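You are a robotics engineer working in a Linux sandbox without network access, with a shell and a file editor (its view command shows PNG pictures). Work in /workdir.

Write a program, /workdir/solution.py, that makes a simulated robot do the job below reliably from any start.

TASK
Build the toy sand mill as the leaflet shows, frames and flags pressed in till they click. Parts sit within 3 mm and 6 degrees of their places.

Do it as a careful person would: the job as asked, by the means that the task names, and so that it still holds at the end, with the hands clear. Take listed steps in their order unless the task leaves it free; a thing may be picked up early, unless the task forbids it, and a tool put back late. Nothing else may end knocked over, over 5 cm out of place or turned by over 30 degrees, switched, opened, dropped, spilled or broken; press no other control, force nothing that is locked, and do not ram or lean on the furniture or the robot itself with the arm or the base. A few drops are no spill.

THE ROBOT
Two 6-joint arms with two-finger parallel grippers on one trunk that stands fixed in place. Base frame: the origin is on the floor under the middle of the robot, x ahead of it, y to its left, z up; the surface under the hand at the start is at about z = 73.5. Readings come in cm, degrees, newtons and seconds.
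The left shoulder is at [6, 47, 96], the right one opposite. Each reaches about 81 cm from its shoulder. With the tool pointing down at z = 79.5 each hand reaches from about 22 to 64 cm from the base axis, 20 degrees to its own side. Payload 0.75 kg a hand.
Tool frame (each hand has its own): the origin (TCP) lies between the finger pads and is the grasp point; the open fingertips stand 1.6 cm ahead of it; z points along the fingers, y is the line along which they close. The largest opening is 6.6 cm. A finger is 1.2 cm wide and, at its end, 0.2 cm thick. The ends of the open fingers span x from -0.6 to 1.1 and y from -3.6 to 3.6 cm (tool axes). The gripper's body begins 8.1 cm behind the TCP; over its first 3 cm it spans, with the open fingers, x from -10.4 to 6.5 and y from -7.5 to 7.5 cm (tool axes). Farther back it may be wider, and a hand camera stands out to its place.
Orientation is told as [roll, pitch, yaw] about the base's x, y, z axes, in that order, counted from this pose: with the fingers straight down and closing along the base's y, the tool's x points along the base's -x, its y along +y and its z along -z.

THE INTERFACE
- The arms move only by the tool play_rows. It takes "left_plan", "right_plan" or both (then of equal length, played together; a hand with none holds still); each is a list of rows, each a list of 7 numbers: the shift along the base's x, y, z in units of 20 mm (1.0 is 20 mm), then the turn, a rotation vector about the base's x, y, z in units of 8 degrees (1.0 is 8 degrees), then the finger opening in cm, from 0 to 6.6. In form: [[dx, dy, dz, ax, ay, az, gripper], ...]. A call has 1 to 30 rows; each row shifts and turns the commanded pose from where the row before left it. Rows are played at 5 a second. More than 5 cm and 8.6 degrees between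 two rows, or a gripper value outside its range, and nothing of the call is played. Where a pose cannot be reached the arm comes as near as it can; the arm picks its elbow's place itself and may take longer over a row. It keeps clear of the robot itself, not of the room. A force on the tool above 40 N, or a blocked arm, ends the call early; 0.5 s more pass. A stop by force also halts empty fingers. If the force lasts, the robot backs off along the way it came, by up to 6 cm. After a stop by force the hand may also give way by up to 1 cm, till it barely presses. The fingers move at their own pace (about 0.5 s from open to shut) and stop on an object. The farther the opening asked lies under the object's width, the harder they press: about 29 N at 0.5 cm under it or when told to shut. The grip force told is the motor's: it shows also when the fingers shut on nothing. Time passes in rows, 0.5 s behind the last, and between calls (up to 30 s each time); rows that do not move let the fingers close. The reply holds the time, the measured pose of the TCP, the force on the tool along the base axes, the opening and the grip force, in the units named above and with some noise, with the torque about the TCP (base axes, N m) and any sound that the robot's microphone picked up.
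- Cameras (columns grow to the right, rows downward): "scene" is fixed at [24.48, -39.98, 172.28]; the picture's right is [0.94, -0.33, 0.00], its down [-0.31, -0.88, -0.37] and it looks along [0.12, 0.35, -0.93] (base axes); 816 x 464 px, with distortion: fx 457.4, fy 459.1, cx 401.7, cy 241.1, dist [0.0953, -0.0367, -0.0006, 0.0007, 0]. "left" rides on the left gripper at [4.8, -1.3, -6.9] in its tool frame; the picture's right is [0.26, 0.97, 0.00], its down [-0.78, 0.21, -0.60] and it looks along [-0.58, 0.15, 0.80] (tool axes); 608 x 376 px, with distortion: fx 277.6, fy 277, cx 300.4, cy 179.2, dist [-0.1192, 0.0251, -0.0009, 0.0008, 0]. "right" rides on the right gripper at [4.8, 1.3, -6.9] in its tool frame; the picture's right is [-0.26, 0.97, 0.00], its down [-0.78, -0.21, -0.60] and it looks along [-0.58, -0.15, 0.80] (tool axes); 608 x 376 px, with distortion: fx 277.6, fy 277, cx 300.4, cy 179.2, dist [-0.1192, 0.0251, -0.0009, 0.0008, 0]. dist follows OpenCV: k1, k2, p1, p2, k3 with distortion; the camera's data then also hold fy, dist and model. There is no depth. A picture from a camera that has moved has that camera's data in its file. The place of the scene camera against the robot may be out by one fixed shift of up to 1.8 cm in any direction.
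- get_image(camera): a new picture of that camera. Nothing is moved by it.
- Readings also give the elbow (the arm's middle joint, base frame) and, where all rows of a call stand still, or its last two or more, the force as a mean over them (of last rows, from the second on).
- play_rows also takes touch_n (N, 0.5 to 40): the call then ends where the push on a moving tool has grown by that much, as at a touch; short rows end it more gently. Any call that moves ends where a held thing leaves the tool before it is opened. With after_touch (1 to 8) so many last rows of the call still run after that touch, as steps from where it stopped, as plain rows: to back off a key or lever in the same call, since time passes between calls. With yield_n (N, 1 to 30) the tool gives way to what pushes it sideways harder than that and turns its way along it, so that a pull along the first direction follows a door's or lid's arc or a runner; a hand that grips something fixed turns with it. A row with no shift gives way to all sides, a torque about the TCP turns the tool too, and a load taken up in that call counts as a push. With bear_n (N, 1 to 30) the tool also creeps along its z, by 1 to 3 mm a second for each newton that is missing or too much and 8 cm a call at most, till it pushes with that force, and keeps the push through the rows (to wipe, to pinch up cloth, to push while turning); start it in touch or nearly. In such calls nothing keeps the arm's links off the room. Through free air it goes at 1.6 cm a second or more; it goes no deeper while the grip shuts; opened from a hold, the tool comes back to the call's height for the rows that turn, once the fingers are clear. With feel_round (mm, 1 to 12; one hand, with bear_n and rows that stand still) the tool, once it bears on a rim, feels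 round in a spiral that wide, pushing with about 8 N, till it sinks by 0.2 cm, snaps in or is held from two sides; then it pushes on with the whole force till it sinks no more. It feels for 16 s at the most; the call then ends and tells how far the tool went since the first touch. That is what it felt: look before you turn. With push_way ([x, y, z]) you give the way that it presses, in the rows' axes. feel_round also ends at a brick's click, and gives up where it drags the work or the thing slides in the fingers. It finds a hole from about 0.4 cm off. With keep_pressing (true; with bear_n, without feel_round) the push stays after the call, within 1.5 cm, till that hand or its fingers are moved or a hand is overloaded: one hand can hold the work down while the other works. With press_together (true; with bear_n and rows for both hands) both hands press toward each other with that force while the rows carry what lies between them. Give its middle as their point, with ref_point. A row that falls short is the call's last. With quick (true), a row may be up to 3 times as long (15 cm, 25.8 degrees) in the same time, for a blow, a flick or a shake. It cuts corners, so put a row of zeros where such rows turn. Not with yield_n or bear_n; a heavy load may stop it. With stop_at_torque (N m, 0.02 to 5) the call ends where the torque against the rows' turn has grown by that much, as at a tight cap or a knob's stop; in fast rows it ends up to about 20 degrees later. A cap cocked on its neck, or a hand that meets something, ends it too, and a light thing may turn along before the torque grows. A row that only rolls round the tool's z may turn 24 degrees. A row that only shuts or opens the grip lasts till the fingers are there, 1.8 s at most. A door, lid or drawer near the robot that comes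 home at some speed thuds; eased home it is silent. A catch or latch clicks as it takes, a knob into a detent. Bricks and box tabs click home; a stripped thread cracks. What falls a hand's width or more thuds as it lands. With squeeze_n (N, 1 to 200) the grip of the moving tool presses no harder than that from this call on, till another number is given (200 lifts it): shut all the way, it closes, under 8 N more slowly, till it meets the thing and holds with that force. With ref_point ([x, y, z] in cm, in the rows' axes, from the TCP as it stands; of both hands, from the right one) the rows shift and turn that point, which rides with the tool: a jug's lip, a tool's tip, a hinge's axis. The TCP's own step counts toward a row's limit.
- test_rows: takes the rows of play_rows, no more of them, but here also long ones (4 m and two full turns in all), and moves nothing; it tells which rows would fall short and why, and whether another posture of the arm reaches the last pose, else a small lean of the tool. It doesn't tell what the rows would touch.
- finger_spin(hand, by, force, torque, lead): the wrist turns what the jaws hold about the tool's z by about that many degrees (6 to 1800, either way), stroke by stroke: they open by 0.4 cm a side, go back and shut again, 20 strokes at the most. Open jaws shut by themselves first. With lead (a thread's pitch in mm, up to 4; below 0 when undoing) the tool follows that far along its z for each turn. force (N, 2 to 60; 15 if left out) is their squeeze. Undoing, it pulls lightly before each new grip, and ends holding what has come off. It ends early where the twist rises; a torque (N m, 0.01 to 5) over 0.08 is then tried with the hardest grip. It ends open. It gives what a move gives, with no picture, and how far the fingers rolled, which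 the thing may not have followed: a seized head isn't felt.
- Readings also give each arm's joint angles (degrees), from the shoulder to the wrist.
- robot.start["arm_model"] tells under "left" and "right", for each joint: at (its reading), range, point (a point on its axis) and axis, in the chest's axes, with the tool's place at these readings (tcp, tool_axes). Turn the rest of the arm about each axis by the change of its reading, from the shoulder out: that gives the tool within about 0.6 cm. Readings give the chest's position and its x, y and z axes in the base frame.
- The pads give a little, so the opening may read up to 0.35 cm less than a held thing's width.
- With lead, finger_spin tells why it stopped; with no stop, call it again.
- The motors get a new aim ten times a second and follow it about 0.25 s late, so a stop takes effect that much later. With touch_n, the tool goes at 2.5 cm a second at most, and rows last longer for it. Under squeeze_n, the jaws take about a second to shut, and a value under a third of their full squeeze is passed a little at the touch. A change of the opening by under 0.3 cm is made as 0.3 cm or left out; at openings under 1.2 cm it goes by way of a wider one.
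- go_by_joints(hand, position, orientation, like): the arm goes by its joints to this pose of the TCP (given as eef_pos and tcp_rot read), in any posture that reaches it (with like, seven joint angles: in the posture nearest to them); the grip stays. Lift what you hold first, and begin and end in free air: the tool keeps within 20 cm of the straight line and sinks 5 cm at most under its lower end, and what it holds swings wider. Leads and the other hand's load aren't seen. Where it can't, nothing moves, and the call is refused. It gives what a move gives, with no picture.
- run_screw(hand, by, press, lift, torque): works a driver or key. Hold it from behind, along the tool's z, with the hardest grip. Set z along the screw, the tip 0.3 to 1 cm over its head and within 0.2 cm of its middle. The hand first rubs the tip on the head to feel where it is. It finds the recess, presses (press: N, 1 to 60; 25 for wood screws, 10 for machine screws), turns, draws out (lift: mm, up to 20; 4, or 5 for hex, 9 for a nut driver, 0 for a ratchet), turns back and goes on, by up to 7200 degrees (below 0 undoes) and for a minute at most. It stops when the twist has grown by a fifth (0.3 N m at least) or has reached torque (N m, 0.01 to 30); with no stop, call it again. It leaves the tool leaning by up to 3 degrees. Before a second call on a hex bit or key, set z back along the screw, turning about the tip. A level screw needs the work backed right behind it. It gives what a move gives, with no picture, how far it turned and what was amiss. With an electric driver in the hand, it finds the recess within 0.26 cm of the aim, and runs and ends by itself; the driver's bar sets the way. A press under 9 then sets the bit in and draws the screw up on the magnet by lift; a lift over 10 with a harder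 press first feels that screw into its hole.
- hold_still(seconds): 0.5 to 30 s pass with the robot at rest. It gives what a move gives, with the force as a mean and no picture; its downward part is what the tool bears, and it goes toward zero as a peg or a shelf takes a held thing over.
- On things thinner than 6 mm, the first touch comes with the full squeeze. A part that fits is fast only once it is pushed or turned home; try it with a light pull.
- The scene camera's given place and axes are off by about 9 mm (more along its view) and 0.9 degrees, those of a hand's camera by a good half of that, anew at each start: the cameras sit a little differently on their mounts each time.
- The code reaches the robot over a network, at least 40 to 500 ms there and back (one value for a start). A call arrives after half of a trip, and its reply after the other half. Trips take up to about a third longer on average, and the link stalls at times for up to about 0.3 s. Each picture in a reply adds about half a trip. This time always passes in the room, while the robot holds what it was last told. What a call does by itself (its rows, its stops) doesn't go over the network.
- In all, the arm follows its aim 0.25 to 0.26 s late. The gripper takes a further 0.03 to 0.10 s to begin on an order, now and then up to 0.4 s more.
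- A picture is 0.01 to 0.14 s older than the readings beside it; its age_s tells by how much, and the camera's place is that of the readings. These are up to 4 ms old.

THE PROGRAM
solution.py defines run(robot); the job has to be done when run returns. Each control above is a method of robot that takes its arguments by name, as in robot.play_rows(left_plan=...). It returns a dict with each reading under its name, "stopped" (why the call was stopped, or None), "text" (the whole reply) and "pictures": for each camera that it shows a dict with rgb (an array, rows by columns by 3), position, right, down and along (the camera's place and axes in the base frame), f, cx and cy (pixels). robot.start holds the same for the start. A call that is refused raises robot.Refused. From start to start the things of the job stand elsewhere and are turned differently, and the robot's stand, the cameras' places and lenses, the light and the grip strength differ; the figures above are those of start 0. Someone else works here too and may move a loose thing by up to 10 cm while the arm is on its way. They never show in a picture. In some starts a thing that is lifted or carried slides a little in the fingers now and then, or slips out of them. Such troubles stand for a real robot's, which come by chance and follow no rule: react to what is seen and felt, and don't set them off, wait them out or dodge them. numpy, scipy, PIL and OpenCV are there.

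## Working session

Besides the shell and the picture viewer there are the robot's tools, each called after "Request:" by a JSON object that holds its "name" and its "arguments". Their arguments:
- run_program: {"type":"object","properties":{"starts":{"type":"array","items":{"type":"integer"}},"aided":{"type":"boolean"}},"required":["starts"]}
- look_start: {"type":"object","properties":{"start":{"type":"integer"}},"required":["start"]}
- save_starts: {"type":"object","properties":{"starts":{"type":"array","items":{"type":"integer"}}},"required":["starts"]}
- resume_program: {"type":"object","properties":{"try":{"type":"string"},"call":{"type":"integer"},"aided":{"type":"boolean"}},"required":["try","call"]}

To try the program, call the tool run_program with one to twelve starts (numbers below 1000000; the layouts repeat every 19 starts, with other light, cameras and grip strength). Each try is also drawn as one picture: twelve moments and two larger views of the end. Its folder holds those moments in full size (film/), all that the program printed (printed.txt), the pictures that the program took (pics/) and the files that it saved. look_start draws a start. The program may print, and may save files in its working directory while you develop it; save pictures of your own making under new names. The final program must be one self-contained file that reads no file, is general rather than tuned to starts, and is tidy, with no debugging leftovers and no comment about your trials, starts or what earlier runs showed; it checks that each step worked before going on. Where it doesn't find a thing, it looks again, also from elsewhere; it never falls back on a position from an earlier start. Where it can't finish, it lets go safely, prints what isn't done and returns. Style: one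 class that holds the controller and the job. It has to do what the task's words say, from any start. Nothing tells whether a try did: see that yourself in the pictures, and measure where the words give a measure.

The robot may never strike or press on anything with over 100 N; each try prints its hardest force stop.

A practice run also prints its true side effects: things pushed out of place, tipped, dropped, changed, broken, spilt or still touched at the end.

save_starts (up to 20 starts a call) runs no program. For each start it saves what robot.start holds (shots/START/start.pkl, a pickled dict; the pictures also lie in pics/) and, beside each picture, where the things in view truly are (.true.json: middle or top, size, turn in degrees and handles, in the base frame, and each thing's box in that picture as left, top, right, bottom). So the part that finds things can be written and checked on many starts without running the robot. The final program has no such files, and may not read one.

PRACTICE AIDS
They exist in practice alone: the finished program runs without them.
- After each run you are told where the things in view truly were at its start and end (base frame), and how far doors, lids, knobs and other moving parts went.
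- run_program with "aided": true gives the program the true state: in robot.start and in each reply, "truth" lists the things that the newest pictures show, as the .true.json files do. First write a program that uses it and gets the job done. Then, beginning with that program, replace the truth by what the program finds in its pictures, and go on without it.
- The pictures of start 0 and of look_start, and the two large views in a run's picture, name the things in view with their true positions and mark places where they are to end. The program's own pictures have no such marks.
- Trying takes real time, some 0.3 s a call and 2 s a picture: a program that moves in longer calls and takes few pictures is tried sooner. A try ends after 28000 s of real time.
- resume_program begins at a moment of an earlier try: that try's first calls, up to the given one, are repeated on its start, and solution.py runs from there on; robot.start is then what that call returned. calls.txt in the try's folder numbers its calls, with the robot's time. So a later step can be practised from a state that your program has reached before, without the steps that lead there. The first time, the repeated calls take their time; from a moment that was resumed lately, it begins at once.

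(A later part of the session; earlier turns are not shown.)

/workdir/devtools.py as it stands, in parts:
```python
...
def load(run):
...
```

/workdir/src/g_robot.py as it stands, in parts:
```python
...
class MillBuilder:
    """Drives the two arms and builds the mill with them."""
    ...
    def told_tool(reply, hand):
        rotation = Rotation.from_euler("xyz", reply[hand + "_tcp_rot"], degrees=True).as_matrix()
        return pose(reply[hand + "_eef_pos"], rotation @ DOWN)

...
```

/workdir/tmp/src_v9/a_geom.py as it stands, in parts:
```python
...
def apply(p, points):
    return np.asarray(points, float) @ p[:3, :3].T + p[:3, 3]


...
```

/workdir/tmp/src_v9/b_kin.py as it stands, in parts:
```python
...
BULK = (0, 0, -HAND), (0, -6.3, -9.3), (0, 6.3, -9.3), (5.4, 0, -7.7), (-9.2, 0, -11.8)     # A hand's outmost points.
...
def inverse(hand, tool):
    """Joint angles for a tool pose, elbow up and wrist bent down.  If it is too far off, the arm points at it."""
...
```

```bash
cd /workdir && cat src/cc_hand.py src/d_parts.py
```

```text
# ------------------------------------------------------------------------------------- hands

FINGERTIP, WIDEST = 1.6, 6.6


def finger_ring(back, side, width):
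    """Cross-section of a finger, this far back from its tip."""
    low, high = max(-0.17 - 0.353 * back, -2.1), min(0.83 + 0.196 * back, 2.0)
    inner, half = width / 2 + min(0.095 * back, 0.5), min(0.15 + 0.35 * back, 2.8) / 2
    return rectangle((high - low) / 2, half, FINGERTIP - back, (low + high) / 2, side * (inner + half))


@lru_cache(maxsize=None)
def fingertips(width):
    return np.vstack([finger_ring(0, side, width) for side in (-1, 1)])


@lru_cache(maxsize=None)
def finger_mesh(width, backs):
    return mesh([face for side in (-1, 1) for face in loft([finger_ring(back, side, width) for back in backs])])


@lru_cache(maxsize=None)
def hand_balls(hand, width):
    """Balls that fill the hand, in the tool's axes: rows of x, y, z, radius and the room it needs."""
    balls = [(5.4, 1.45 * SIDE[hand], -7.7, 1.5), (-4, 0, -13, 1.6), (0, 0, -13, 3.3), (0, 0, -17, 3.3)]
    balls += [(x, y, -9.3, 1.3) for x in (-1.8, 0, 1.8) for y in np.linspace(-6.3, 6.3, 7)]
    balls += [(x, y, z, 1.6) for x, z in ((-9.2, -11.8), (-7, -13)) for y in (-1, 1)]
    for side in (-1, 1):
        for back in (0.08, 0.35, 0.7, 1.1, 1.6, 2.2, 2.9, 3.7, 4.7, 5.9, 7.2, 8.5):
            ring = finger_ring(back, side, width)
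            low, high, middle = ring.min(0), ring.max(0), ring.mean(0)
            radius = (high[1] - low[1]) / 2
            balls += [(x, *middle[1:], radius) for x in np.linspace(low[0] + radius, high[0] - radius, 3)]
    balls = np.array(balls)
    return np.c_[balls, 0.2 + 0.05 * np.hypot(balls[:, 0], FINGERTIP - balls[:, 2])]


def arm_balls(hand, q, width, load=None):
    """The same in the base frame, with the forearm and with points of a held part."""
    tool, joints, _ = chain(hand, q)
    balls = hand_balls(hand, round(width, 1))
    if load is not None:
        balls = np.vstack([balls, np.c_[load, np.full((len(load), 2), 0.2)]])
    forearm = np.c_[np.linspace(joints[3], joints[2], 6), np.full(6, 3.5), np.full(6, 1.2)]
    return np.vstack([np.c_[apply(tool, balls[:, :3]), balls[:, 3:]], forearm])


def gap_between(a, b):
    return (cdist(a[:, :3], b[:, :3]) - a[:, 3:4] - b[:, 3]).min()


# ------------------------------------------------------------------------------------- parts

Z_TO_X = np.array([[0.0, 0, 1], [1, 0, 0], [0, 1, 0]])
SPAN = 4.2      # Distance of the frames and of the flags from the middle of the mill.
PEG = 1.76      # Distance of a frame's pegs from its middle.
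PENNANT = 0.2   # Thickness of a pennant.
TABLE = 73.5
BOARD, BOARD_HALF = 0.9, (14, 11.5)     # The two boards on which the parts are laid out.
# Holes on the boards in which parts can stand.
FRAME_STANDS = [(9, y, 2.1) for y in (-8.7, -2.9, 2.9, 8.7)]
FLAG_STANDS = (10, -SPAN, 2.1), (10, SPAN, 2.1)
FUNNEL_STAND = -8.5, -7, 2.3


def off_the_clutter(points):
    """How far points, counted from the middle of the boards, are from the tubs, the leaflet and the side walls."""
    x, y, z = points[:, 0], np.abs(points[:, 1]), points[:, 2]
    tubs, leaflet = (11 - x, 42.5 - y, z - 11), (23 + 0.4 * z - x, y - 22, z - 28)
    return np.min([np.max(tubs, 0), np.max(leaflet, 0), 61.5 - y], 0)


def box(half_x, half_y, low, high, x=0.0, y=0.0, holes=()):
    return block(rectangle(half_x, half_y, low, x, y), rectangle(half_x, half_y, high, x, y), blind=holes)


def slot_hole(half_x, half_y, top, bottom, x=0.0, y=0.0):
    return [rectangle(half_x, half_y, z, x, y) for z in (top, bottom)]


def round_hole(radius, top, bottom, x=0.0, y=0.0, count=14):
    return [circle(radius, z, x, count) + y * Y for z in (top, bottom)]


def basin_faces():
    profile = (0.5, 0), (0.1, 0.25), (0, 1.3), (0.22, 1.3), (0.42, 0.65), (0.57, 0.46), (0.82, 0.4)
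    faces = loft([rounded(8.5 - inset, 6 - inset, 2 - inset, z) for inset, z in profile])
    for x in (-SPAN, SPAN):
        faces += box(1.1, 2.59, 0.4, 1.6, x, holes=[slot_hole(0.53, 1.04, 1.6, 0.55, x)])
    return faces + lathe([(2.19, 0.4), (2.19, 0.9), (2.1, 0.9), (2.1, 0.401)])


def frame_faces(height, slot):
    half = [(2.2, 0), (2.2, height), (0.78, height), (0.38, height - 0.6), (0.38, slot)]
    faces = placed(plate(np.array(half + [(-y, z) for y, z in half[::-1]]), 0.395), Z_TO_X)
    for y in (-PEG, PEG):
        faces += loft([rectangle(size, size, height + z, 0, y) for size, z in ((0.35, 0), (0.35, 0.7), (0.22, 0.9))])
    return faces + loft([rectangle(size, size + 0.5, z) for size, z in ((0.26, -0.9), (0.39, -0.73), (0.39, 0))])


def deck_faces(sockets):
    holes = [slot_hole(0.53, 0.53, 1.2, 0, x, y) for x in (-SPAN, SPAN) for y in (-PEG, PEG)]
    holes.append(round_hole(1.05, 1.2, 0, count=20))
    return block(rectangle(5.6, 2.6, 0), rectangle(5.6, 2.6, 1.2), holes, sockets)


def wheel_faces(radius):
    faces = lathe([(0.3, -4.9), (0.3, -3.6), (0.65, -3.6), (0.65, 3.6), (0.3, 3.6), (0.3, 4.9)], 14)
    for z in (-1.3, 1.15):
        faces += lathe([(radius, z), (radius, z + 0.15)])
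    return placed(faces, Z_TO_X)


def funnel_faces():
    return lathe([(0.76, -1.1), (0.85, -0.9), (0.85, 0), (1.4, 0), (1.4, 0.4), (0.87, 0.4), (2.9, 2.7), (2.9, 4.0),
                  (2.65, 4.0), (2.65, 2.8), (0.62, 0.5)])


def sieve_faces():
    faces = lathe([(2.37, -0.8), (2.5, 0), (2.9, 0), (2.9, 0.3), (2.18, 0.3), (2.15, -0.7)])
    return faces + lathe([(0.6, -0.7), (0.6, 1.82), (0.52, 1.9)], 16)


def flag_faces():
    faces = lathe([(0.22, -0.9), (0.29, -0.75), (0.29, 0), (0.63, 0), (0.63, 0.3), (0.29, 0.3), (0.29, 7.53)], 14)
    return faces + placed(plate(np.array([(0.29, 5.46), (2.54, 6.44), (0.29, 7.35)]), PENNANT / 2), turn(90 * X))


def frame_board_faces():
    faces = box(*BOARD_HALF, 0, BOARD)
    for x, y, z in FRAME_STANDS:
        faces += box(2.5, 1.2, BOARD, z, x, y, [slot_hole(1.04, 0.53, z, 1.05, x, y)])
    return faces


def wheel_board_faces():
    x, y, z = FUNNEL_STAND
    faces = box(*BOARD_HALF, 0, BOARD) + box(2, 2, BOARD, z, x, y, [round_hole(1.05, z, 1, x, y)])
    faces += box(1.2, 6.5, BOARD, 2.1, 10, 0, [round_hole(0.44, z, 1, x, y) for x, y, z in FLAG_STANDS])
    for x, top in ((-9.5, 5.1), (0, 4.4)):
        for y in (4.8 - SPAN, 4.8 + SPAN):
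            faces += box(1.2, 0.4, BOARD, top, x, y)
    return faces


def grip(point, yaw, tilt, depth, width, cost=0.0, final=True):
    """A way to hold a part: the pads close on `point`, which lies `depth` behind the fingertips.

    With no yaw they close along the part's y, and a tilt lowers the hand's camera.
    A grip that is not final serves to stand a fallen part up, but not to set it into the mill.
    """
    tool = pose(point, attitude(yaw, tilt)) @ pose((-0.3, 0, depth - FINGERTIP))
    return SimpleNamespace(tool=tool, width=width, cost=cost + min((tilt / 35) ** 2, 3), final=final)


def kind(name, colour, faces, grips=(), entry=0.9, foot=-0.9, axis=None, flips=True, rests=(), core=None, clicks=False):
    """What there is to know of one kind of part.

    entry: how far it sinks into its place.  foot: height of what enters first.
    axis: about which it is round.  flips: whether half a turn about its z leaves it the same.
    rests: rotation vectors of the ways it can lie other than upright.  core: a mesh that hides.
    """
    spins = [np.eye(3)] if axis is None else [turn(axis * spin) for spin in range(0, 360, 15)]
    twins = spins + [spin @ turn(180 * Z) for spin in spins if flips and axis is not Z]
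    return SimpleNamespace(
        name=name, colour=colour, mesh=mesh(faces), cloud=cloud_of(faces), core=core and mesh(core), grips=grips,
        entry=entry, foot=foot * Z, axis=axis, flips=flips, twins=[pose(rotation=twin) for twin in twins],
        rests=[0 * Z, *rests], clicks=clicks)


def frame_kind(colour, height, slot):
    grips = [grip((height - 1.3) * Z, 0, tilt, 1.0, 4.4) for tilt in range(-45, 46, 5)]
    grips += [grip((height - 2.0) * Z, 0, tilt, 0.1, 4.4) for tilt in (-60, -50, 50, 60)]
    for sign in (-1, 1):
        grips += [grip(height / 2 * Z, 0, sign * tilt, 0.15, 4.4, final=False) for tilt in (70, 90, 110)]
        grips += [grip((0, 1.3, height - 1.6), -sign * 90, sign * tilt, 0.6, 0.8, final=False) for tilt in (40, 55, 68)]
    return kind(colour + " frame", colour, frame_faces(height, slot), grips, rests=[90 * Y, 90 * X], clicks=True)


def deck_kind(colour, sockets):
    grips = [grip((x, 0, 0.75), 0, tilt, 0.45, 5.2, abs(x)) for tilt in range(-40, 41, 5) for x in (0, -1.5, 1.5)]
    return kind(colour + " deck", colour, deck_faces(sockets), grips, foot=0, rests=[180 * X, 90 * X])


def wheel_kind(colour, radius, entry):
    grips = [grip((radius / 2 + 0.5) * Z, 90, 0, radius / 2 - 0.55, 2.6)]
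    core = placed(lathe([(radius - 0.1, -1.15), (radius - 0.1, 1.15)]), Z_TO_X)
    return kind(colour + " wheel", colour, wheel_faces(radius), grips, entry, 0, X, rests=[12 * radius * Y], core=core)


def flag_grips():
    """Grips on the pole, to stand a flag up, and grips on the pennant, whose flat sides fix how it is turned."""
    across = [side + roll for side in (90, 270) for roll in range(-30, 31, 15)]
    on_pole = [grip(height * Z, yaw, sign * tilt, 0.25, 0.6, height / 3 + 3 * (sign < 0 and tilt < 70), False)
               for height, yaw, tilt, sign in product((1.6, 4.2), across, range(45, 121, 15), (-1, 1))]
    return on_pole + [grip((1.3, 0, 6.4), yaw, tilt, 0.4, PENNANT, cost) for yaw, tilt, cost in (
        (180, 0, 3), (180, 10, 1), (180, 20, 0), (180, 30, 0), (0, 0, 3), (0, -10, 3))]


TILTS = range(-40, 41, 10)
KINDS = {each.name: each for each in (
    kind("frame board", "wood", frame_board_faces(), flips=False),
    kind("wheel board", "wood", wheel_board_faces(), flips=False),
    kind("basin", "blue", basin_faces(), entry=1.0, foot=0, grips=[
        grip((x, 0, 1.2), yaw, tilt, 0.45, width, width / 10) for x in (-SPAN, SPAN)
        for yaw, width in ((0, 5.2), (180, 5.2), (90, 2.2), (-90, 2.2)) for tilt in TILTS]),
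    kind("cup", "pink", lathe([(1.78, 0), (2.1, 1.8), (1.86, 1.8), (1.62, 0.32)]), entry=0.5, foot=0, axis=Z,
         rests=[180 * X, 80 * X], grips=[grip(1.6 * Z, 0, tilt, 0.7, 4.2) for tilt in TILTS]),
    frame_kind("red", 8.0, 3.9),
    frame_kind("orange", 5.8, 2.6),
    deck_kind("green", [slot_hole(0.53, 1.04, 1.2, 0.2, x) for x in (-SPAN, SPAN)]),
    deck_kind("white", [round_hole(0.44, 1.2, 0.2, x) for x in (-SPAN, SPAN)]),
    wheel_kind("yellow", 3.0, 5.0),
    wheel_kind("purple", 2.3, 4.2),
    kind("funnel", "red", funnel_faces(), entry=1.1, foot=-1.1, axis=Z, rests=[60 * X, 90 * X, 180 * X],
         grips=[grip(3.35 * Z, 0, tilt, 0.7, 5.8) for tilt in range(-100, 101, 10)]),
    kind("sieve", "yellow", sieve_faces(), entry=0.8, foot=-0.8, axis=Z, rests=[145 * X],
         grips=[grip(1.3 * Z, 0, tilt, 0.6, 1.2) for tilt in TILTS]),
    kind("flag", "green", flag_faces(), flag_grips(), flips=False, rests=[92 * X, -92 * X], clicks=True),
)}

# The leaflet's steps: each part, its height over the basin's bottom, and what it sits on.
# The basin's label is at its -y, and the pennants point to its +x.
LEAFLET = (
    ("cup", 0.4, "basin"),
    ("red frame", 1.6, "basin"),
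    ("yellow wheel", 5.8, "red frame"),
    ("green deck", 9.6, "red frame"),
    ("orange frame", 10.8, "green deck"),
    ("purple wheel", 13.7, "orange frame"),
    ("white deck", 16.6, "orange frame"),
    ("flag", 17.8, "white deck"),
    ("funnel", 17.8, "white deck"),
    ("sieve", 21.8, "funnel"),
)


def levelled(its_kind, place):
    """The pose of a round part, spun so that one of its cross axes is level."""
    if its_kind.axis is None:
        return place
    axis = place[:3, :3] @ its_kind.axis
    level = unit(np.cross(Z, axis) if abs(axis[2]) < 0.99 else np.cross(axis, X))
    columns = (np.cross(level, axis), level, axis) if its_kind.axis is Z else (axis, level, np.cross(axis, level))
    return pose(place[:3, 3], np.array(columns).T)


def squared(place, normal):
    """A flag's pose, spun so that its pennant lies flat on a surface with this normal."""
    return place @ pose(rotation=turn(wrap(2 * heading(normal @ place[:3, :3]) - 180) / 2 * Z))


def nearest_twin(its_kind, place, wanted):
    """Of the poses that look the same as this one, that which is turned most like the wanted one."""
    twin = max((place @ twin for twin in its_kind.twins), key=lambda each: np.trace(each[:3, :3].T @ wanted[:3, :3]))
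    if its_kind.axis is None:
        return twin
    lean = swing(wanted[:3, :3] @ its_kind.axis, twin[:3, :3] @ its_kind.axis)
    return pose(place[:3, 3], turn(lean) @ wanted[:3, :3])


def misfit(its_kind, place, wanted):
    """How far, in cm and degrees, the middle of a part is from where it is wanted."""
    twin, middle = nearest_twin(its_kind, place, wanted), pose(its_kind.mesh.middle)
    return norm(offset(twin @ middle, wanted @ middle).reshape(2, 3), axis=1)


def thing(its_kind, its_pose, base=None):
    """A part or a board.  If it rides on a base, the basin or a hand, its pose is in the base's axes."""
    return SimpleNamespace(kind=its_kind, pose=its_pose, base=base, seat=None, lost=False, stiffness=None, hand=None)


def carrier_of(part, view=None):
    """Pose of what the part rides on, now or at the time of a view."""
    if part.base is None:
        return np.eye(4)
    return view.tools[part.base.hand] if view and part.base.hand else part.base.pose


def place_of(part, view=None):
    return carrier_of(part, view) @ part.pose


def middle_of(part):
    return apply(place_of(part), part.kind.mesh.middle)


def foot_of(part):
    return apply(part.pose, part.kind.foot)


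def off_board(board, points):
    """How far each point lies outside a board's edge."""
    return (np.abs(apply(inv(board.pose), points)[:, :2]) - BOARD_HALF).max(1)


def floor_under(boards, points, inset=-0.15):
    """Height of the table or of a board under each point."""
    return TABLE + BOARD * np.any([off_board(board, points) < -inset for board in boards], 0)


def attach(part, base):
    place = place_of(part)
    part.base = base
    part.pose = inv(carrier_of(part)) @ place
```

```bash
cd /workdir && cat dev.py && cat t_full.py && cat t_drop.py && cat devwrap.py && ls runs | tail -50 | tr '\n' ' '; nproc
```

```text
import glob,pickle,json,sys,time,os
for _f in sorted(glob.glob('/workdir/src/*.py')): exec(compile(open(_f).read(),_f,'exec'))
exec(open('/workdir/devtools.py').read())

def run(robot):
    cv2.setNumThreads(1); b=Dev(robot)
    try: b.build()
    except Exception: log(traceback.format_exc()); print('FAILED at step',b.k,traceback.format_exc().split('\n')[-2])
    log('END',b.at()); print(b.at(),'; '.join(b.notes)[:600])

import os
class Drop(Dev):
    def __init__(s,robot):
        super().__init__(robot); n=int(os.getcwd().split('start')[-1]); s.rng=np.random.default_rng(n)
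        s.drops=set(([5,6,8],[1,4,6,12],[1,2,8],[2,5,8,11])[n%4] if n not in (103,109) else ())
    def pick(s,part,goal):
        arm,site=super().pick(part,goal)
        if s.k in s.drops and site is goal and part is not s.basin:
            s.drops.remove(s.k); h=s.rng.uniform(0.1,5.5); s.lift(arm,h*Z); s.set_fingers(arm,arm.width+1.2); s.lift(arm,3*Z); s.set_fingers(arm,0.0)
            raise RuntimeError('DROP%.0f'%h)
        return arm,site
    def report(s,x):
        super().report(x); s.notes[-1]=s.notes[-1].replace('the ','').replace('cannot be taken to its place from where it seems to lie','NOPLAN')[:40]
def run(robot):
    cv2.setNumThreads(1); b=Drop(robot)
    try: b.build()
    except Exception: log(traceback.format_exc()); print('FAILED at step',b.k,traceback.format_exc().split('\n')[-2])
    log('END',b.at()); print(b.at(),'; '.join(b.notes)[:700])

class Rec:
    "records every call; pictures stay in pics/"
    def __init__(s,robot):
        s.r=robot; s.start=robot.start; s.Refused=robot.Refused; s.n=0; s.pics=0; s.f=open('rec.pkl','wb'); s.truth={}
        pickle.dump(('start',{},robot.start),s.f)
    def __getattr__(s,name):
        def call(**kw):
            o=getattr(s.r,name)(**kw); s.n+=1
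            if name=='get_image': s.pics+=1; s.seen=o.get('truth',[])
            pickle.dump((name,kw,dict(o,pictures={c:{k:v for k,v in p.items() if k!='rgb'} for c,p in (o.get('pictures') or {}).items()})),s.f); s.f.flush()
            return o
        return call

import traceback,io
class KP(pickle.Pickler):
    def persistent_id(s,o):
        if isinstance(o,NS) and KINDS.get(getattr(o,'name',None)) is o: return o.name
class KU(pickle.Unpickler):
    def persistent_load(s,n): return KINDS[n]
LOG=None
def log(*a): print(*a,file=LOG or sys.stdout,flush=True)
def ps(p): return '%s %s'%(p[:3,3].round(2),turn_of(p).round(1))
def ts(t): return '%s yaw%.0f tilt%.0f roll%.0f'%(t[:3,3].round(1),wrap(heading(t[:,1])-90),np.degrees(np.arctan2(-t[2,0],-t[2,2])),np.degrees(np.arcsin(t[2,1])))
_fit=fit; DEV=NS(b=None,f=None,n=0,quiet=0)
def fit(views,parts,*a):
    b=DEV.b; keep=b and not DEV.quiet and all(hasattr(v,'pic') for v in views)
    if keep:
        lite=[NS(**{k:x for k,x in vars(v).items() if k not in('image','hsv','masks','blocked','unsure','screens')}) for v in views]
        KP(DEV.f).dump((b.robot.n,lite,parts,a)); DEV.f.flush(); before=[x.pose for x in (parts[-1],parts[0],views[0])]
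    _fit(views,parts,*a)
    if keep:
        p=parts[-1]; log('  fit#%d'%DEV.n,p.kind.name,'held' if p.base and p.base.hand else '','s%.2f n%d'%(p.score,p.support),offset(before[0],p.pose),*(('| base s%.2f'%parts[0].score,offset(before[1],parts[0].pose)) if len(parts)>1 else ()),'| views',np.array([v.score for v in views])); DEV.n+=1
_search=search
def search(*a):
    DEV.quiet+=1
    try: p=_search(*a)
    finally: DEV.quiet-=1
    if DEV.b and len(a[0])>1: log('  search',a[1].name,p and ('m%.2f d%.2f'%(p.merit,p.detail),middle_of(p),round(angle(p.pose[:3,2],Z))))
    return p
STD=('stops so far','time','left_','right_','chest','left joints','right joints')
class Dev(MillBuilder):
    def __init__(s,robot):
        global LOG
        LOG=open('log.txt','w'); super().__init__(Rec(robot)); DEV.b=s; DEV.f=open('fits.pkl','wb'); s.k=0; s.notes=[]
    def at(s): return '[%d t%.0f cpu%.0f]'%(s.robot.n,s.reply['time'],time.process_time())
    def look(s,arm,picture=None):
        v=super().look(arm,picture)
        if picture is None: v.pic=s.robot.pics-1; v.widths={h:a.width for h,a in s.arms.items()}; v.first=v.pose
        return v
    def take_in(s,r):
        super().take_in(r); x=[l for l in r['text'].split('\n') if not l.startswith(STD)]
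        if x and s.robot.n: log('  !!',s.at(),x)
    def save(s,tag):
        f=open('state_%s.pkl'%tag,'wb'); KP(f).dump({k:v for k,v in vars(s).items() if k!='robot'}); f.close()
    def plan(s,part,goal):
        s.save('plan%d'%s.robot.n); o=super().plan(part,goal)
        log(' plan',s.at(),part.kind.name,middle_of(part),o[0].hand,ts(o[2]),'w',o[1].width,'direct' if o[3] is goal else 'via '+ps(o[3].pose)); return o
    def play(s,arm,c):
        super().play(arm,c)
        if getattr(s,'trace',None): log('     at',apply(arm.pose,s.trace[1])-apply(*s.trace))
    def lower(s,arm,part,home):
        s.trace=(home,apply(part.pose,part.kind.foot))
        try: o=super().lower(arm,part,home)
        finally: s.trace=None
        log('  lower',s.at(),o,offset(arm.pose,home)[3:])
        if not o: s.notes.append('%d:miss'%s.k)
        return o
    def press(s,*a):
        o=super().press(*a)
        if not o: s.notes.append('%d:noclick'%s.k)
        return o
    def pick(s,part,goal):
        o=super().pick(part,goal); log(' picked',s.at(),'w',o[0].width,'m%.2f'%part.merit,offset(inv(o[0].hold.tool),nearest_twin(part.kind,part.pose,inv(o[0].hold.tool)))); return o
    def sits(s,*a):
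        o=super().sits(*a)
        if not o: s.report('redo')
        return o
    def report(s,x):
        log('MISHAP',s.at(),x); s.notes.append('%d:%s'%(s.k,x))
    def travel(s,arm,tool):
        super().travel(arm,tool); e=offset(arm.pose,tool); log('  travel',s.at(),arm.hand[0],ts(tool),'q',arm.q.round(),'err %.1f %.1f'%(norm(e[:3]),norm(e[3:])))
    def route(s,arm,tool):
        o=super().route(arm,tool)
        if not o[1]: log('   route not clear',arm.hand[0],ts(tool))
        return o
    def nudge(s,arm,*a):
        e=super().nudge(arm,*a); getattr(s,'trace',None) or log('    nudge',e); return e
    def push(s,arm,q,point,force,*a):
        super().push(arm,q,point,force,*a); log('   push',s.at(),force,apply(arm.pose@inv(forward(arm.hand,q)),point)-point,offset(forward(arm.hand,q),arm.pose),s.reply[arm.hand+'_wrist_force'],'w',arm.width)
    def place(s,arm,part,site):
        try: return super().place(arm,part,site)
        finally: log(' placed',s.at(),part.kind.name,misfit(part.kind,place_of(part),s.site_pose(site)),ps(part.pose),s.true(part.kind.name))
    def true(s,name):
        T=getattr(s.robot,'seen',[]); B=[t for t in T if 'basin' in t['name']]; P=[t for t in T if NAMES.get(t['name'])==name]
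        if not B: return 'ABS '+' '.join('%s y%.0f t%d'%(t['centre'],t['yaw'],t['tilt']) for t in P)
        b=pose(np.array(B[0]['centre'])-.8*Z,turn(Z*B[0]['yaw']))
        return 'TRUE '+' '.join('%s y%.0f t%d'%(apply(inv(b),t['centre']),wrap(t['yaw']-B[0]['yaw']),t['tilt']) for t in P)+' basin %s %s'%(B[0]['centre'],B[0]['yaw'])
    def do_step(s,*a):
        s.save('step%d'%s.k); log('STEP',s.k,a[0].name,s.at())
        try: super().do_step(*a)
        except RuntimeError as e:
            if a[0].name not in ('flag','cup','yellow wheel','purple wheel'): raise
            s.report('GIVEN UP'); s.free_hands()
            for t in [t for t in s.things if t.kind is a[0] and t.seat is None][:1]: s.things=[x for x in s.things if x is not t]
        s.k+=1
    def set_basin(s):
        s.save('basin'); log('BASIN',s.at(),[a.bias for a in s.arms.values()]); super().set_basin()
023_start39 023_start40 023_start41 023_start44 024_start24 024_start26 024_start28 024_start30 024_start31 024_start32 024_start33 024_start36 024_start46 024_start57 024_start58 024_start80 025_start59 025_start60 025_start62 025_start63 025_start64 025_start65 025_start66 025_start67 025_start68 025_start69 025_start70 025_start73 026_start100 026_start101 026_start102 026_start103 026_start104 026_start105 026_start106 026_start107 026_start108 026_start109 026_start110 026_start111 027_start103 027_start109 027_start112 027_start113 027_start114 027_start115 027_start116 027_start117 027_start118 027_start62 2
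```

```bash
cd /workdir && cat devtools.py | head -40; cat > tmp/t40.py <<'E'
exec(open('dev.py').read())
np.set_printoptions(precision=1,suppress=True,linewidth=200)
rows=[]
for d in sorted(glob.glob('runs/02[0-7]_start*')):
    run=d.split('/')[1]
    if not os.path.exists(d+'/rec.pkl'): continue
    try: R=load(run)
    except Exception as e: print(run,e); continue
    for i,(n,kw,r) in enumerate(R):
        if n not in('play_rows','go_by_joints'): continue
        h='left' if ('left_plan' in kw or kw.get('hand')=='left') else 'right'
        t=MillBuilder.told_tool(r,h); q=inverse(h,t)
        flag='BODY' if 'meet the robot' in r['text'] else 'FORCE' if r['stopped'] and 'force' in r['stopped'] else ''
        rows.append((run,i,h,t,q,flag,np.array(r[h+'_wrist_force']),np.array(r[h+'_moment'])))
pickle.dump(rows,open('tmp/rows.pkl','wb'))
for run,i,h,t,q,flag,f,m in rows:
    if flag: print(run,i,h,flag,t[:3,3],q,f,m)
E
time python tmp/t40.py | tail -50
```

```text
import glob,pickle,json,sys,time,os
np.set_printoptions(suppress=True,precision=2,linewidth=200)
NS=SimpleNamespace
NAMES={'blue mill basin':'basin','pink catch cup':'cup','large yellow wheel':'yellow wheel','small purple wheel':'purple wheel','green mill deck':'green deck','white mill deck':'white deck','red mill funnel':'funnel','yellow mill sieve':'sieve','tall red frame':'red frame','short orange frame':'orange frame','green flag':'flag','frame board':'frame board','wheel board':'wheel board'}
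def draw(view,parts,size=380,focus=None,label='',pad=12,block=False,raw=False):
    E=visible_edges(view,parts,2.0)
    P=[pixels_of(view,apply(place_of(e.part,view),e.points)) for e in E]
    F=np.vstack([p for p,e in zip(P,E) if focus is None or any(e.part is f for f in focus)]+[np.zeros((0,2))])
    if not len(F): F=np.array([[0,0],view.size])
    c=(F.min(0)+F.max(0))/2; h=(F.max(0)-F.min(0)).max()/2+pad; s=-size/2/h
    im=(np.clip(view.image[...,::-1]*.85,0,1)**.8*255).astype(np.uint8)
    if block: im[...,0]=np.minimum(im[...,0]+90*view.blocked,255)
    im=cv2.warpAffine(im,np.array([[s,0,size/2-c[0]*s],[0,s,size/2-c[1]*s]]),(size,size),flags=cv2.INTER_CUBIC)
    for p,e in zip(P,[] if raw else E):
        for q,o in zip((p-c)*s+size/2,e.outline):
            cv2.circle(im,(int(q[0]*8),int(q[1]*8)),4,(255,255,0) if o else ((255,255,255) if e.part.kind.colour!='white' else (0,0,255)),-1,cv2.LINE_AA,3)
    cv2.putText(im,label,(4,14),0,0.45,(0,0,0),3); cv2.putText(im,label,(4,14),0,0.45,(0,255,255),1)
    return im
def sheet(ims,cols,name='/workdir/tmp/m.png'):
    ims=list(ims)
    while len(ims)%cols: ims.append(ims[0]*0)
    cv2.imwrite(name,np.vstack([np.hstack(ims[i:i+cols]) for i in range(0,len(ims),cols)]))
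def true_things(s):
    T={}
    for f in glob.glob(f'/workdir/shots/{s%19}/pics/*.true.json'):
        for t in json.load(open(f))['things']: T[t['name'],tuple(t['centre'])]=t
    return list(T.values())
def load(run):
    "recorded calls of a run, with the pictures' file names put in"
    d=run if '/' in run else glob.glob(f'/workdir/runs/{run}')[0]; R=[]; f=open(d+'/rec.pkl','rb')
    try:
        while True: R.append(pickle.load(f))
    except Exception: pass
    F=sorted(glob.glob(d+'/pics/*.png'),key=lambda n:int(os.path.basename(n).split('_')[0])); G=[r for r in R if r[0]=='get_image']
    for r,n in zip(G,F[len(F)-len(G):]):
        assert r[1]['camera'] in n; r[2]['pictures'][r[1]['camera']]['file']=n
    return R
def pic(r):
    p=r[2]['pictures'][r[1]['camera']]; return dict(p,rgb=cv2.imread(p['file'])[...,::-1].copy())
025_start69 558 right FORCE [ 38.  -52.   75.1] [-27.3  33.1 150.7 140.2  53.   17.8] [-1.8 -2.5  9.2] [-0.2  2.1  0.3]
027_start112 613 right BODY [ 30.  -45.4  79.3] [ 38.5  16.4 151.3 -74.3  45.4 -24. ] [2.4 1.6 3.4] [ 0.   0.  -0.1]
027_start112 617 right BODY [ 30.3 -46.1  79.3] [ 39.4  18.6 157.9 -95.5  47.8   6. ] [2.2 1.1 2.5] [-0.1 -0.1 -0.1]
027_start112 621 right BODY [ 30.1 -46.5  79.5] [ 38.3  17.  158.3 -94.7  46.9   4. ] [1.6 0.1 2.7] [-0.  -0.1 -0.1]
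027_start112 625 right BODY [ 27.1 -48.6  82. ] [ 29.9   4.5 152.5 -54.4  47.1 -70.9] [-0.7 -1.2  2.1] [ 0.2 -0.1  0. ]
027_start112 629 right BODY [ 27.4 -48.6  82.3] [ 29.1   2.9 152.8 -54.8  46.3 -71.7] [0.7 0.6 4.2] [-0.   0.  -0.1]
027_start112 633 right BODY [ 27.6 -48.5  82.3] [ 29.1   2.7 152.9 -55.6  45.8 -72.2] [1.8 0.9 1.4] [ 0.   0.1 -0.1]
027_start112 637 right BODY [ 27.6 -48.6  82.4] [ 28.9   2.4 153.  -55.5  45.6 -72. ] [ 1.5 -0.2  3.2] [ 0.1  0.  -0. ]
027_start112 641 right BODY [ 27.7 -48.6  82.5] [ 28.6   2.1 153.  -55.7  45.5 -72.9] [0.2 0.6 3.4] [ 0.   0.  -0.1]
027_start117 601 right FORCE [ 39.3 -46.4  74.8] [  17.6   31.9  148.5 -140.1   47.7  -21. ] [ 0.8  0.1 -1.7] [0.1 0.  0.1]
real	0m14.713s
user	0m13.984s
sys	0m0.411s
```

```bash
cd /workdir && cat > tmp/t41.py <<'E'
exec(open('dev.py').read())
np.set_printoptions(precision=1,suppress=True,linewidth=200)
rows=pickle.load(open('tmp/rows.pkl','rb'))
import collections
best={}
for run,i,h,t,q,flag,f,m in rows:
    if q[2]>140 and t[2,3]<80:
        k=(run,h,i//25)
        if k not in best or t[2,3]<best[k][3][2,3]: best[k]=(run,i,h,t,q,flag,f,m)
for run,i,h,t,q,flag,f,m in best.values():
    B=apply(t,BULK); print(run,i,h[0],flag,t[:3,3],q,'wrist',B[0],'bulge',B[4],'cam',B[3],m)
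for run,a,b in (('027_start117',594,604),('025_start69',552,560),('027_start112',610,615)):
    R=load(run)
    for i in range(a,b):
        n,kw,r=R[i]
        if n=='get_image': continue
        t=MillBuilder.told_tool(r,'right'); print(run,i,n,len(kw.get('right_plan',[])),t[:3,3],inverse('right',t),r['right_wrist_force'],r['right_moment'],r['right_width'],r['stopped'],[l for l in r['text'].split('\n') if not l.startswith(('stops','time','left','right','chest'))])
E
time python tmp/t41.py | cut -c1-330
```

```text
020_start11 111 r  [ 38.6 -41.6  74.8] [-13.8  31.9 142.6 111.9  44.6   8. ] wrist [ 29.1 -52.7  88.5] bulge [ 28.8 -52.8  76.2] cam [ 37.4 -43.1  84. ] [-0.  -0.   0.1]
023_start35 422 r  [ 41.5 -47.9  77.2] [-21.7  28.3 142.7 119.9  45.4 -10. ] wrist [ 28.4 -55.9  90. ] bulge [ 30.7 -58.2  78.1] cam [ 38.3 -47.7  86. ] [ 0.2 -0.2  0.1]
023_start35 429 r  [ 41.  -47.7  75.3] [-21.6  32.5 142.8 123.8  47.2 -14.8] wrist [ 27.9 -55.7  88.2] bulge [ 30.1 -58.   76.3] cam [ 37.8 -47.5  84.2] [-0.   0.4  0.1]
023_start35 547 r  [ 32.1 -48.8  75.2] [  30.3   32.3  152.8 -106.8   50.1    4.5] wrist [ 21.9 -37.7  88.3] bulge [ 21.7 -38.   76. ] cam [ 30.7 -47.   84.3] [ 0.3  0.1 -0.1]
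023_start35 550 r  [ 32.  -48.5  77.4] [  31.3   26.   154.2 -101.8   49.5   -1.5] wrist [ 21.7 -37.4  90.4] bulge [ 21.6 -37.8  78.1] cam [ 30.6 -46.7  86.5] [-0.1 -0.1  0.1]
023_start41 522 r  [ 39.5 -46.4  74.8] [  17.    32.5  148.6 -142.    49.   -19.4] wrist [ 25.7 -41.   88.1] bulge [ 24.8 -44.1  76.2] cam [ 38.  -43.8  83.7] [-0.1 -0.1  0.2]
023_start44 686 r  [ 39.1 -53.5  74.9] [-25.3  32.6 149.3 147.5  50.4  16.8] wrist [ 24.2 -55.6  88.1] bulge [ 24.2 -52.7  76.1] cam [ 37.  -55.5  83.8] [-0.2  3.6  0.3]
024_start24 539 r  [ 30.3 -47.7  80. ] [ -0.6   5.4 142.4  -2.3  33.5  46.6] wrist [ 30.7 -47.3  99.9] bulge [ 37.  -54.   91.8] cam [ 26.7 -43.7  87.7] [-0.   0.3  0. ]
024_start26 524 r  [ 30.6 -48.6  79.8] [ -3.7   5.2 143.4  -0.3  30.2  38.1] wrist [ 30.2 -48.6  99.7] bulge [ 37.3 -54.7  91.7] cam [ 26.4 -45.   87.4] [-0.   0.2  0.1]
024_start26 525 r  [ 30.7 -48.7  79.8] [ -3.6   5.2 143.5  -0.7  30.   38.8] wrist [ 30.2 -48.5  99.7] bulge [ 37.2 -54.7  91.8] cam [ 26.5 -45.   87.3] [-0.   0.2  0.1]
024_start30 572 r  [ 33.  -41.4  74.8] [ 43.1  31.1 145.2 -90.2  46.   -5.5] wrist [ 22.5 -31.6  88.7] bulge [ 22.1 -31.3  76.4] cam [ 31.7 -40.2  84.1] [ 0.1  0.1 -0. ]
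024_start31 219 l  [26.8 28.6 76.4] [ 39.6  14.8 140.3   7.7  20.1 -51.7] wrist [26.1 30.4 96.3] bulge [27.3 20.5 89. ] cam [26.  34.6 83.5] [-0.1 -0.2 -0. ]
024_start31 493 r  [ 38.1 -51.8  74.8] [-16.8  32.7 153.3 163.   53.6  -1.7] wrist [ 23.3 -52.2  88.2] bulge [ 23.2 -52.1  75.9] cam [ 36.  -51.9  83.9] [-0.1 -0.1 -0.1]
024_start33 416 r  [ 41.5 -32.9  75.9] [  32.9   28.8  140.3 -141.2   36.2   -9.8] wrist [ 27.3 -33.2  90. ] bulge [ 26.6 -33.3  77.7] cam [ 39.8 -32.9  85.2] [ 0.   0.3 -0. ]
024_start33 582 r  [ 34.4 -49.   76.5] [-30.5  23.2 145.5  86.5  39.6  19.1] wrist [ 26.  -58.8  91.8] bulge [ 24.6 -59.9  79.6] cam [ 33.9 -49.7  85.9] [-0.2  0.  -0. ]
024_start36 469 r  [ 30.2 -43.5  75.2] [ -3.4  17.7 142.8  34.4  26.2 -36.6] wrist [ 30.8 -48.5  94.5] bulge [ 39.7 -46.2  86.4] cam [ 25.  -45.5  82.8] [-0.   0.1  0.1]
024_start46 417 r  [ 38.8 -48.1  74.2] [-24.7  32.5 142.3 111.7  43.1  -3.9] wrist [ 27.7 -57.   88.2] bulge [ 28.3 -58.7  76.1] cam [ 36.8 -48.4  83.4] [ 0.2 -0.1  0.1]
024_start46 491 r  [ 37.7 -39.6  74.2] [  28.7   31.   148.7 -140.3   43.5    3.7] wrist [ 24.2 -37.1  88.7] bulge [ 23.3 -36.2  76.4] cam [ 36.3 -39.7  83.5] [-0.  -0.2  0. ]
025_start60 663 r  [ 39.6 -46.3  74.8] [  18.    32.6  148.1 -140.    48.8  -20.5] wrist [ 25.8 -40.6  88.1] bulge [ 24.9 -43.8  76.2] cam [ 38.1 -43.6  83.6] [ 0.   0.1 -0.1]
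025_start64 712 r  [ 30.9 -48.3  79.8] [ -2.6   5.4 143.   -1.   30.2 -49.5] wrist [ 30.5 -48.1  99.8] bulge [ 36.8 -41.4  91.7] cam [ 27.1 -52.2  87.5] [-0.1  0.2  0.1]
025_start65 463 r  [ 37.9 -39.4  74.2] [  29.4   32.   148.7 -140.6   45.7    5.6] wrist [ 23.9 -36.9  88.3] bulge [ 23.4 -36.   76. ] cam [ 36.2 -39.6  83.5] [0.  0.1 0. ]
025_start67 674 r  [ 35.1 -44.2  74.5] [-20.7  31.2 149.3 114.7  45.5  -0.1] wrist [ 25.1 -54.2  88.6] bulge [ 24.5 -54.6  76.3] cam [ 33.9 -45.4  83.8] [-0.2  0.1  0.1]
025_start67 675 r  [ 35.4 -44.5  74.5] [-21.1  31.5 149.1 115.5  45.8  -0.8] wrist [ 25.1 -54.4  88.5] bulge [ 24.7 -54.8  76.2] cam [ 34.1 -45.7  83.7] [ 0.1 -0.2 -0.1]
025_start69 557 r  [ 38.  -51.7  75.1] [-26.8  32.9 150.8 140.   52.3  17.4] wrist [ 23.3 -55.7  88. ] bulge [ 23.1 -52.5  76.2] cam [ 36.  -54.2  83.9] [-0.1  0.2  0.1]
025_start69 575 r  [ 38.6 -52.1  75.3] [ -27.1   32.9  149.9  139.6   52.7 -162.8] wrist [ 23.6 -56.   88. ] bulge [ 35.9 -56.   89.5] cam [ 29.2 -52.7  76.3] [-0.   0.3  0.1]
025_start73 498 r  [ 41.5 -48.2  77.1] [-23.   28.9 141.9 116.9  46.1  -8.6] wrist [ 28.5 -56.6  89.8] bulge [ 30.9 -58.7  77.9] cam [ 38.3 -48.2  86. ] [-0.1  0.1  0.1]
025_start73 505 r  [ 41.  -47.9  75.5] [-23.2  33.1 142.2 120.6  48.6 -13.2] wrist [ 27.9 -56.4  88. ] bulge [ 30.2 -58.3  76.1] cam [ 37.7 -48.   84.3] [0.  0.4 0.1]
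027_start103 449 r  [ 37.8 -39.3  74.3] [  30.5   33.2  149.2 -140.9   49.1    7.7] wrist [ 23.4 -36.7  87.9] bulge [ 23.3 -35.8  75.6] cam [ 35.8 -39.4  83.5] [0.2 0.2 0.1]
027_start103 450 r  [ 37.9 -39.3  74.3] [  30.6   33.5  149.1 -141.    49.8    8. ] wrist [ 23.3 -36.7  87.8] bulge [ 23.4 -35.8  75.5] cam [ 35.7 -39.5  83.5] [ 0.   0.2 -0.2]
027_start103 535 r  [ 32.5 -42.1  74.8] [  24.8   19.7  152.8 -121.4   23.    17.3] wrist [ 23.8 -38.8  92.5] bulge [ 22.6 -33.2  81.6] cam [ 31.9 -44.9  83.8] [ 0.1  0.2 -0.1]
027_start109 599 r  [ 34.5 -49.   76.6] [-30.   22.8 145.1  85.3  38.9  21.2] wrist [ 26.2 -58.7  92. ] bulge [ 24.8 -59.9  79.9] cam [ 34.1 -49.7  86. ] [ 0.2 -0.1  0. ]
027_start109 600 r  [ 34.4 -49.   79.1] [-30.   16.5 145.8  78.4  39.6  29.9] wrist [ 26.2 -58.7  94.5] bulge [ 24.8 -60.   82.4] cam [ 34.1 -49.7  88.5] [-0.2  0.  -0.1]
027_start112 613 r BODY [ 30.  -45.4  79.3] [ 38.5  16.4 151.3 -74.3  45.4 -24. ] wrist [ 22.1 -34.2  93.8] bulge [ 20.6 -33.9  81.6] cam [ 29.7 -43.9  88.5] [ 0.   0.  -0.1]
027_start117 599 r  [ 39.2 -46.5  74.9] [  17.4   31.2  148.5 -139.3   46.6  -21.8] wrist [ 25.9 -40.8  88.6] bulge [ 24.6 -43.9  76.7] cam [ 38.  -43.8  83.8] [0.2 0.3 0.1]
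027_start117 616 r  [ 39.9 -47.3  74.7] [ -5.4  31.8 150.8 169.1  49.5  18. ] wrist [ 25.4 -48.8  88.4] bulge [ 25.1 -45.9  76.4] cam [ 38.  -49.2  83.7] [ 0.  -0.2 -0.1]
027_start117 594 play_rows 13 [ 37.6 -45.9  78.5] [  19.3   20.6  153.8 -136.    42.9  -25.4] [0.6, 0.3, 3.4] [0.05, 0.17, -0.06] 3.57 None []
027_start117 596 play_rows 6 [ 39.8 -46.4  76.5] [  16.8   26.7  148.7 -137.9   43.1  -25.3] [-3.4, 0.5, 4.2] [-0.1, -0.16, -0.09] 2.18 None []
027_start117 597 play_rows 3 [ 39.1 -46.5  75.9] [  17.2   28.1  149.2 -138.2   44.2  -24.3] [2.1, 1.4, 3.9] [0.06, 0.17, 0.02] 2.18 None []
027_start117 598 play_rows 3 [ 39.2 -46.4  75.3] [  17.2   29.8  148.7 -139.    45.1  -23.3] [-3.4, -0.3, 5.6] [0.07, 0.2, -0.07] 2.18 None []
027_start117 599 play_rows 2 [ 39.2 -46.5  74.9] [  17.4   31.2  148.5 -139.3   46.6  -21.8] [-12.0, 0.3, 19.3] [0.24, 0.29, 0.13] 2.07 None []
027_start117 600 play_rows 2 [ 39.2 -46.5  74.9] [  17.5   31.8  148.7 -139.9   47.9  -20.7] [-14.4, 1.1, 21.5] [0.22, 0.13, 0.32] 2.06 None []
027_start117 601 play_rows 2 [ 39.3 -46.4  74.8] [  17.6   31.9  148.5 -140.1   47.7  -21. ] [0.8, 0.1, -1.7] [0.05, 0.03, 0.15] 0.9 stopped in row 2 (right hand): the force on the tool passed its limit at 40 N (the readings are from after the stop); the commanded pose is now the measured one ['stopped in row 2 (right hand): the
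027_start117 602 go_by_joints 0 [ 39.3 -46.4  74.8] [  17.7   31.9  148.5 -140.    47.7  -21. ] [-0.6, 0.1, -3.0] [-0.06, -0.19, 0.14] 0.92 None []
027_start117 603 play_rows 14 [ 40.7 -47.6  86.2] [   0.9    6.3  123.6   -4.8   43.  -126.2] [-6.7, 0.8, 1.1] [-0.04, -0.16, 0.06] 6.6 None []
025_start69 552 play_rows 19 [ 36.9 -52.4  78.3] [-29.8  23.2 154.3 134.1  47.8  21.9] [-0.9, 1.2, 3.7] [-0.06, 0.22, -0.01] 3.56 None []
025_start69 554 play_rows 5 [ 38.7 -52.   76.4] [-26.7  28.8 150.1 137.   48.6  21.5] [-3.0, 2.3, 4.6] [-0.07, 0.28, 0.06] 2.16 None []
025_start69 555 play_rows 2 [ 39.  -52.2  76.7] [-26.7  28.8 150.1 137.8  49.5  20.8] [2.2, -1.1, -2.1] [-0.04, 0.27, 0.07] 2.16 None []
025_start69 556 play_rows 3 [ 38.1 -51.8  75.7] [-26.8  31.  151.1 139.1  51.2  18.6] [3.7, -2.6, 2.8] [-0.02, 0.25, 0.05] 2.16 None []
025_start69 557 play_rows 2 [ 38.  -51.7  75.1] [-26.8  32.9 150.8 140.   52.3  17.4] [-4.1, 0.0, 6.5] [-0.05, 0.2, 0.05] 2.16 None []
025_start69 558 play_rows 2 [ 38.  -52.   75.1] [-27.3  33.1 150.7 140.2  53.   17.8] [-1.8, -2.5, 9.2] [-0.16, 2.13, 0.34] 2.16 stopped in row 2 (right hand): the force on the tool passed its limit at 42 N (the readings are from after the stop); the commanded pose is now the measured one ['stopped in row 2 (right hand): the for
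025_start69 559 go_by_joints 0 [ 38.  -52.1  75.1] [-27.3  33.  150.7 140.3  52.8  18. ] [1.2, -2.8, 6.8] [-0.21, 1.78, 0.18] 2.16 None []
027_start112 610 play_rows 12 [ 33.2 -44.6  79.8] [ 12.5  13.6 131.4 -14.7  44.6  66.8] [1.1, -0.4, -5.6] [0.05, -0.15, 0.04] 2.16 None []
027_start112 611 play_rows 21 [ 31.6 -48.5  86.2] [  -3.3   -5.4  137.7   -0.3   46.7 -110.1] [6.0, 1.1, -3.3] [-0.04, -0.19, 0.06] 6.55 None []
027_start112 613 play_rows 10 [ 30.  -45.4  79.3] [ 38.5  16.4 151.3 -74.3  45.4 -24. ] [2.4, 1.6, 3.4] [0.03, 0.03, -0.06] 3.56 None []
027_start112 614 go_by_joints 0 [ 30.  -45.4  79.3] [ 38.6  16.4 151.5 -74.5  45.4 -23.9] [-1.5, -0.7, -0.2] [-0.01, -0.03, 0.09] 3.56 None []
real	0m3.563s
user	0m3.371s
sys	0m0.213s
```

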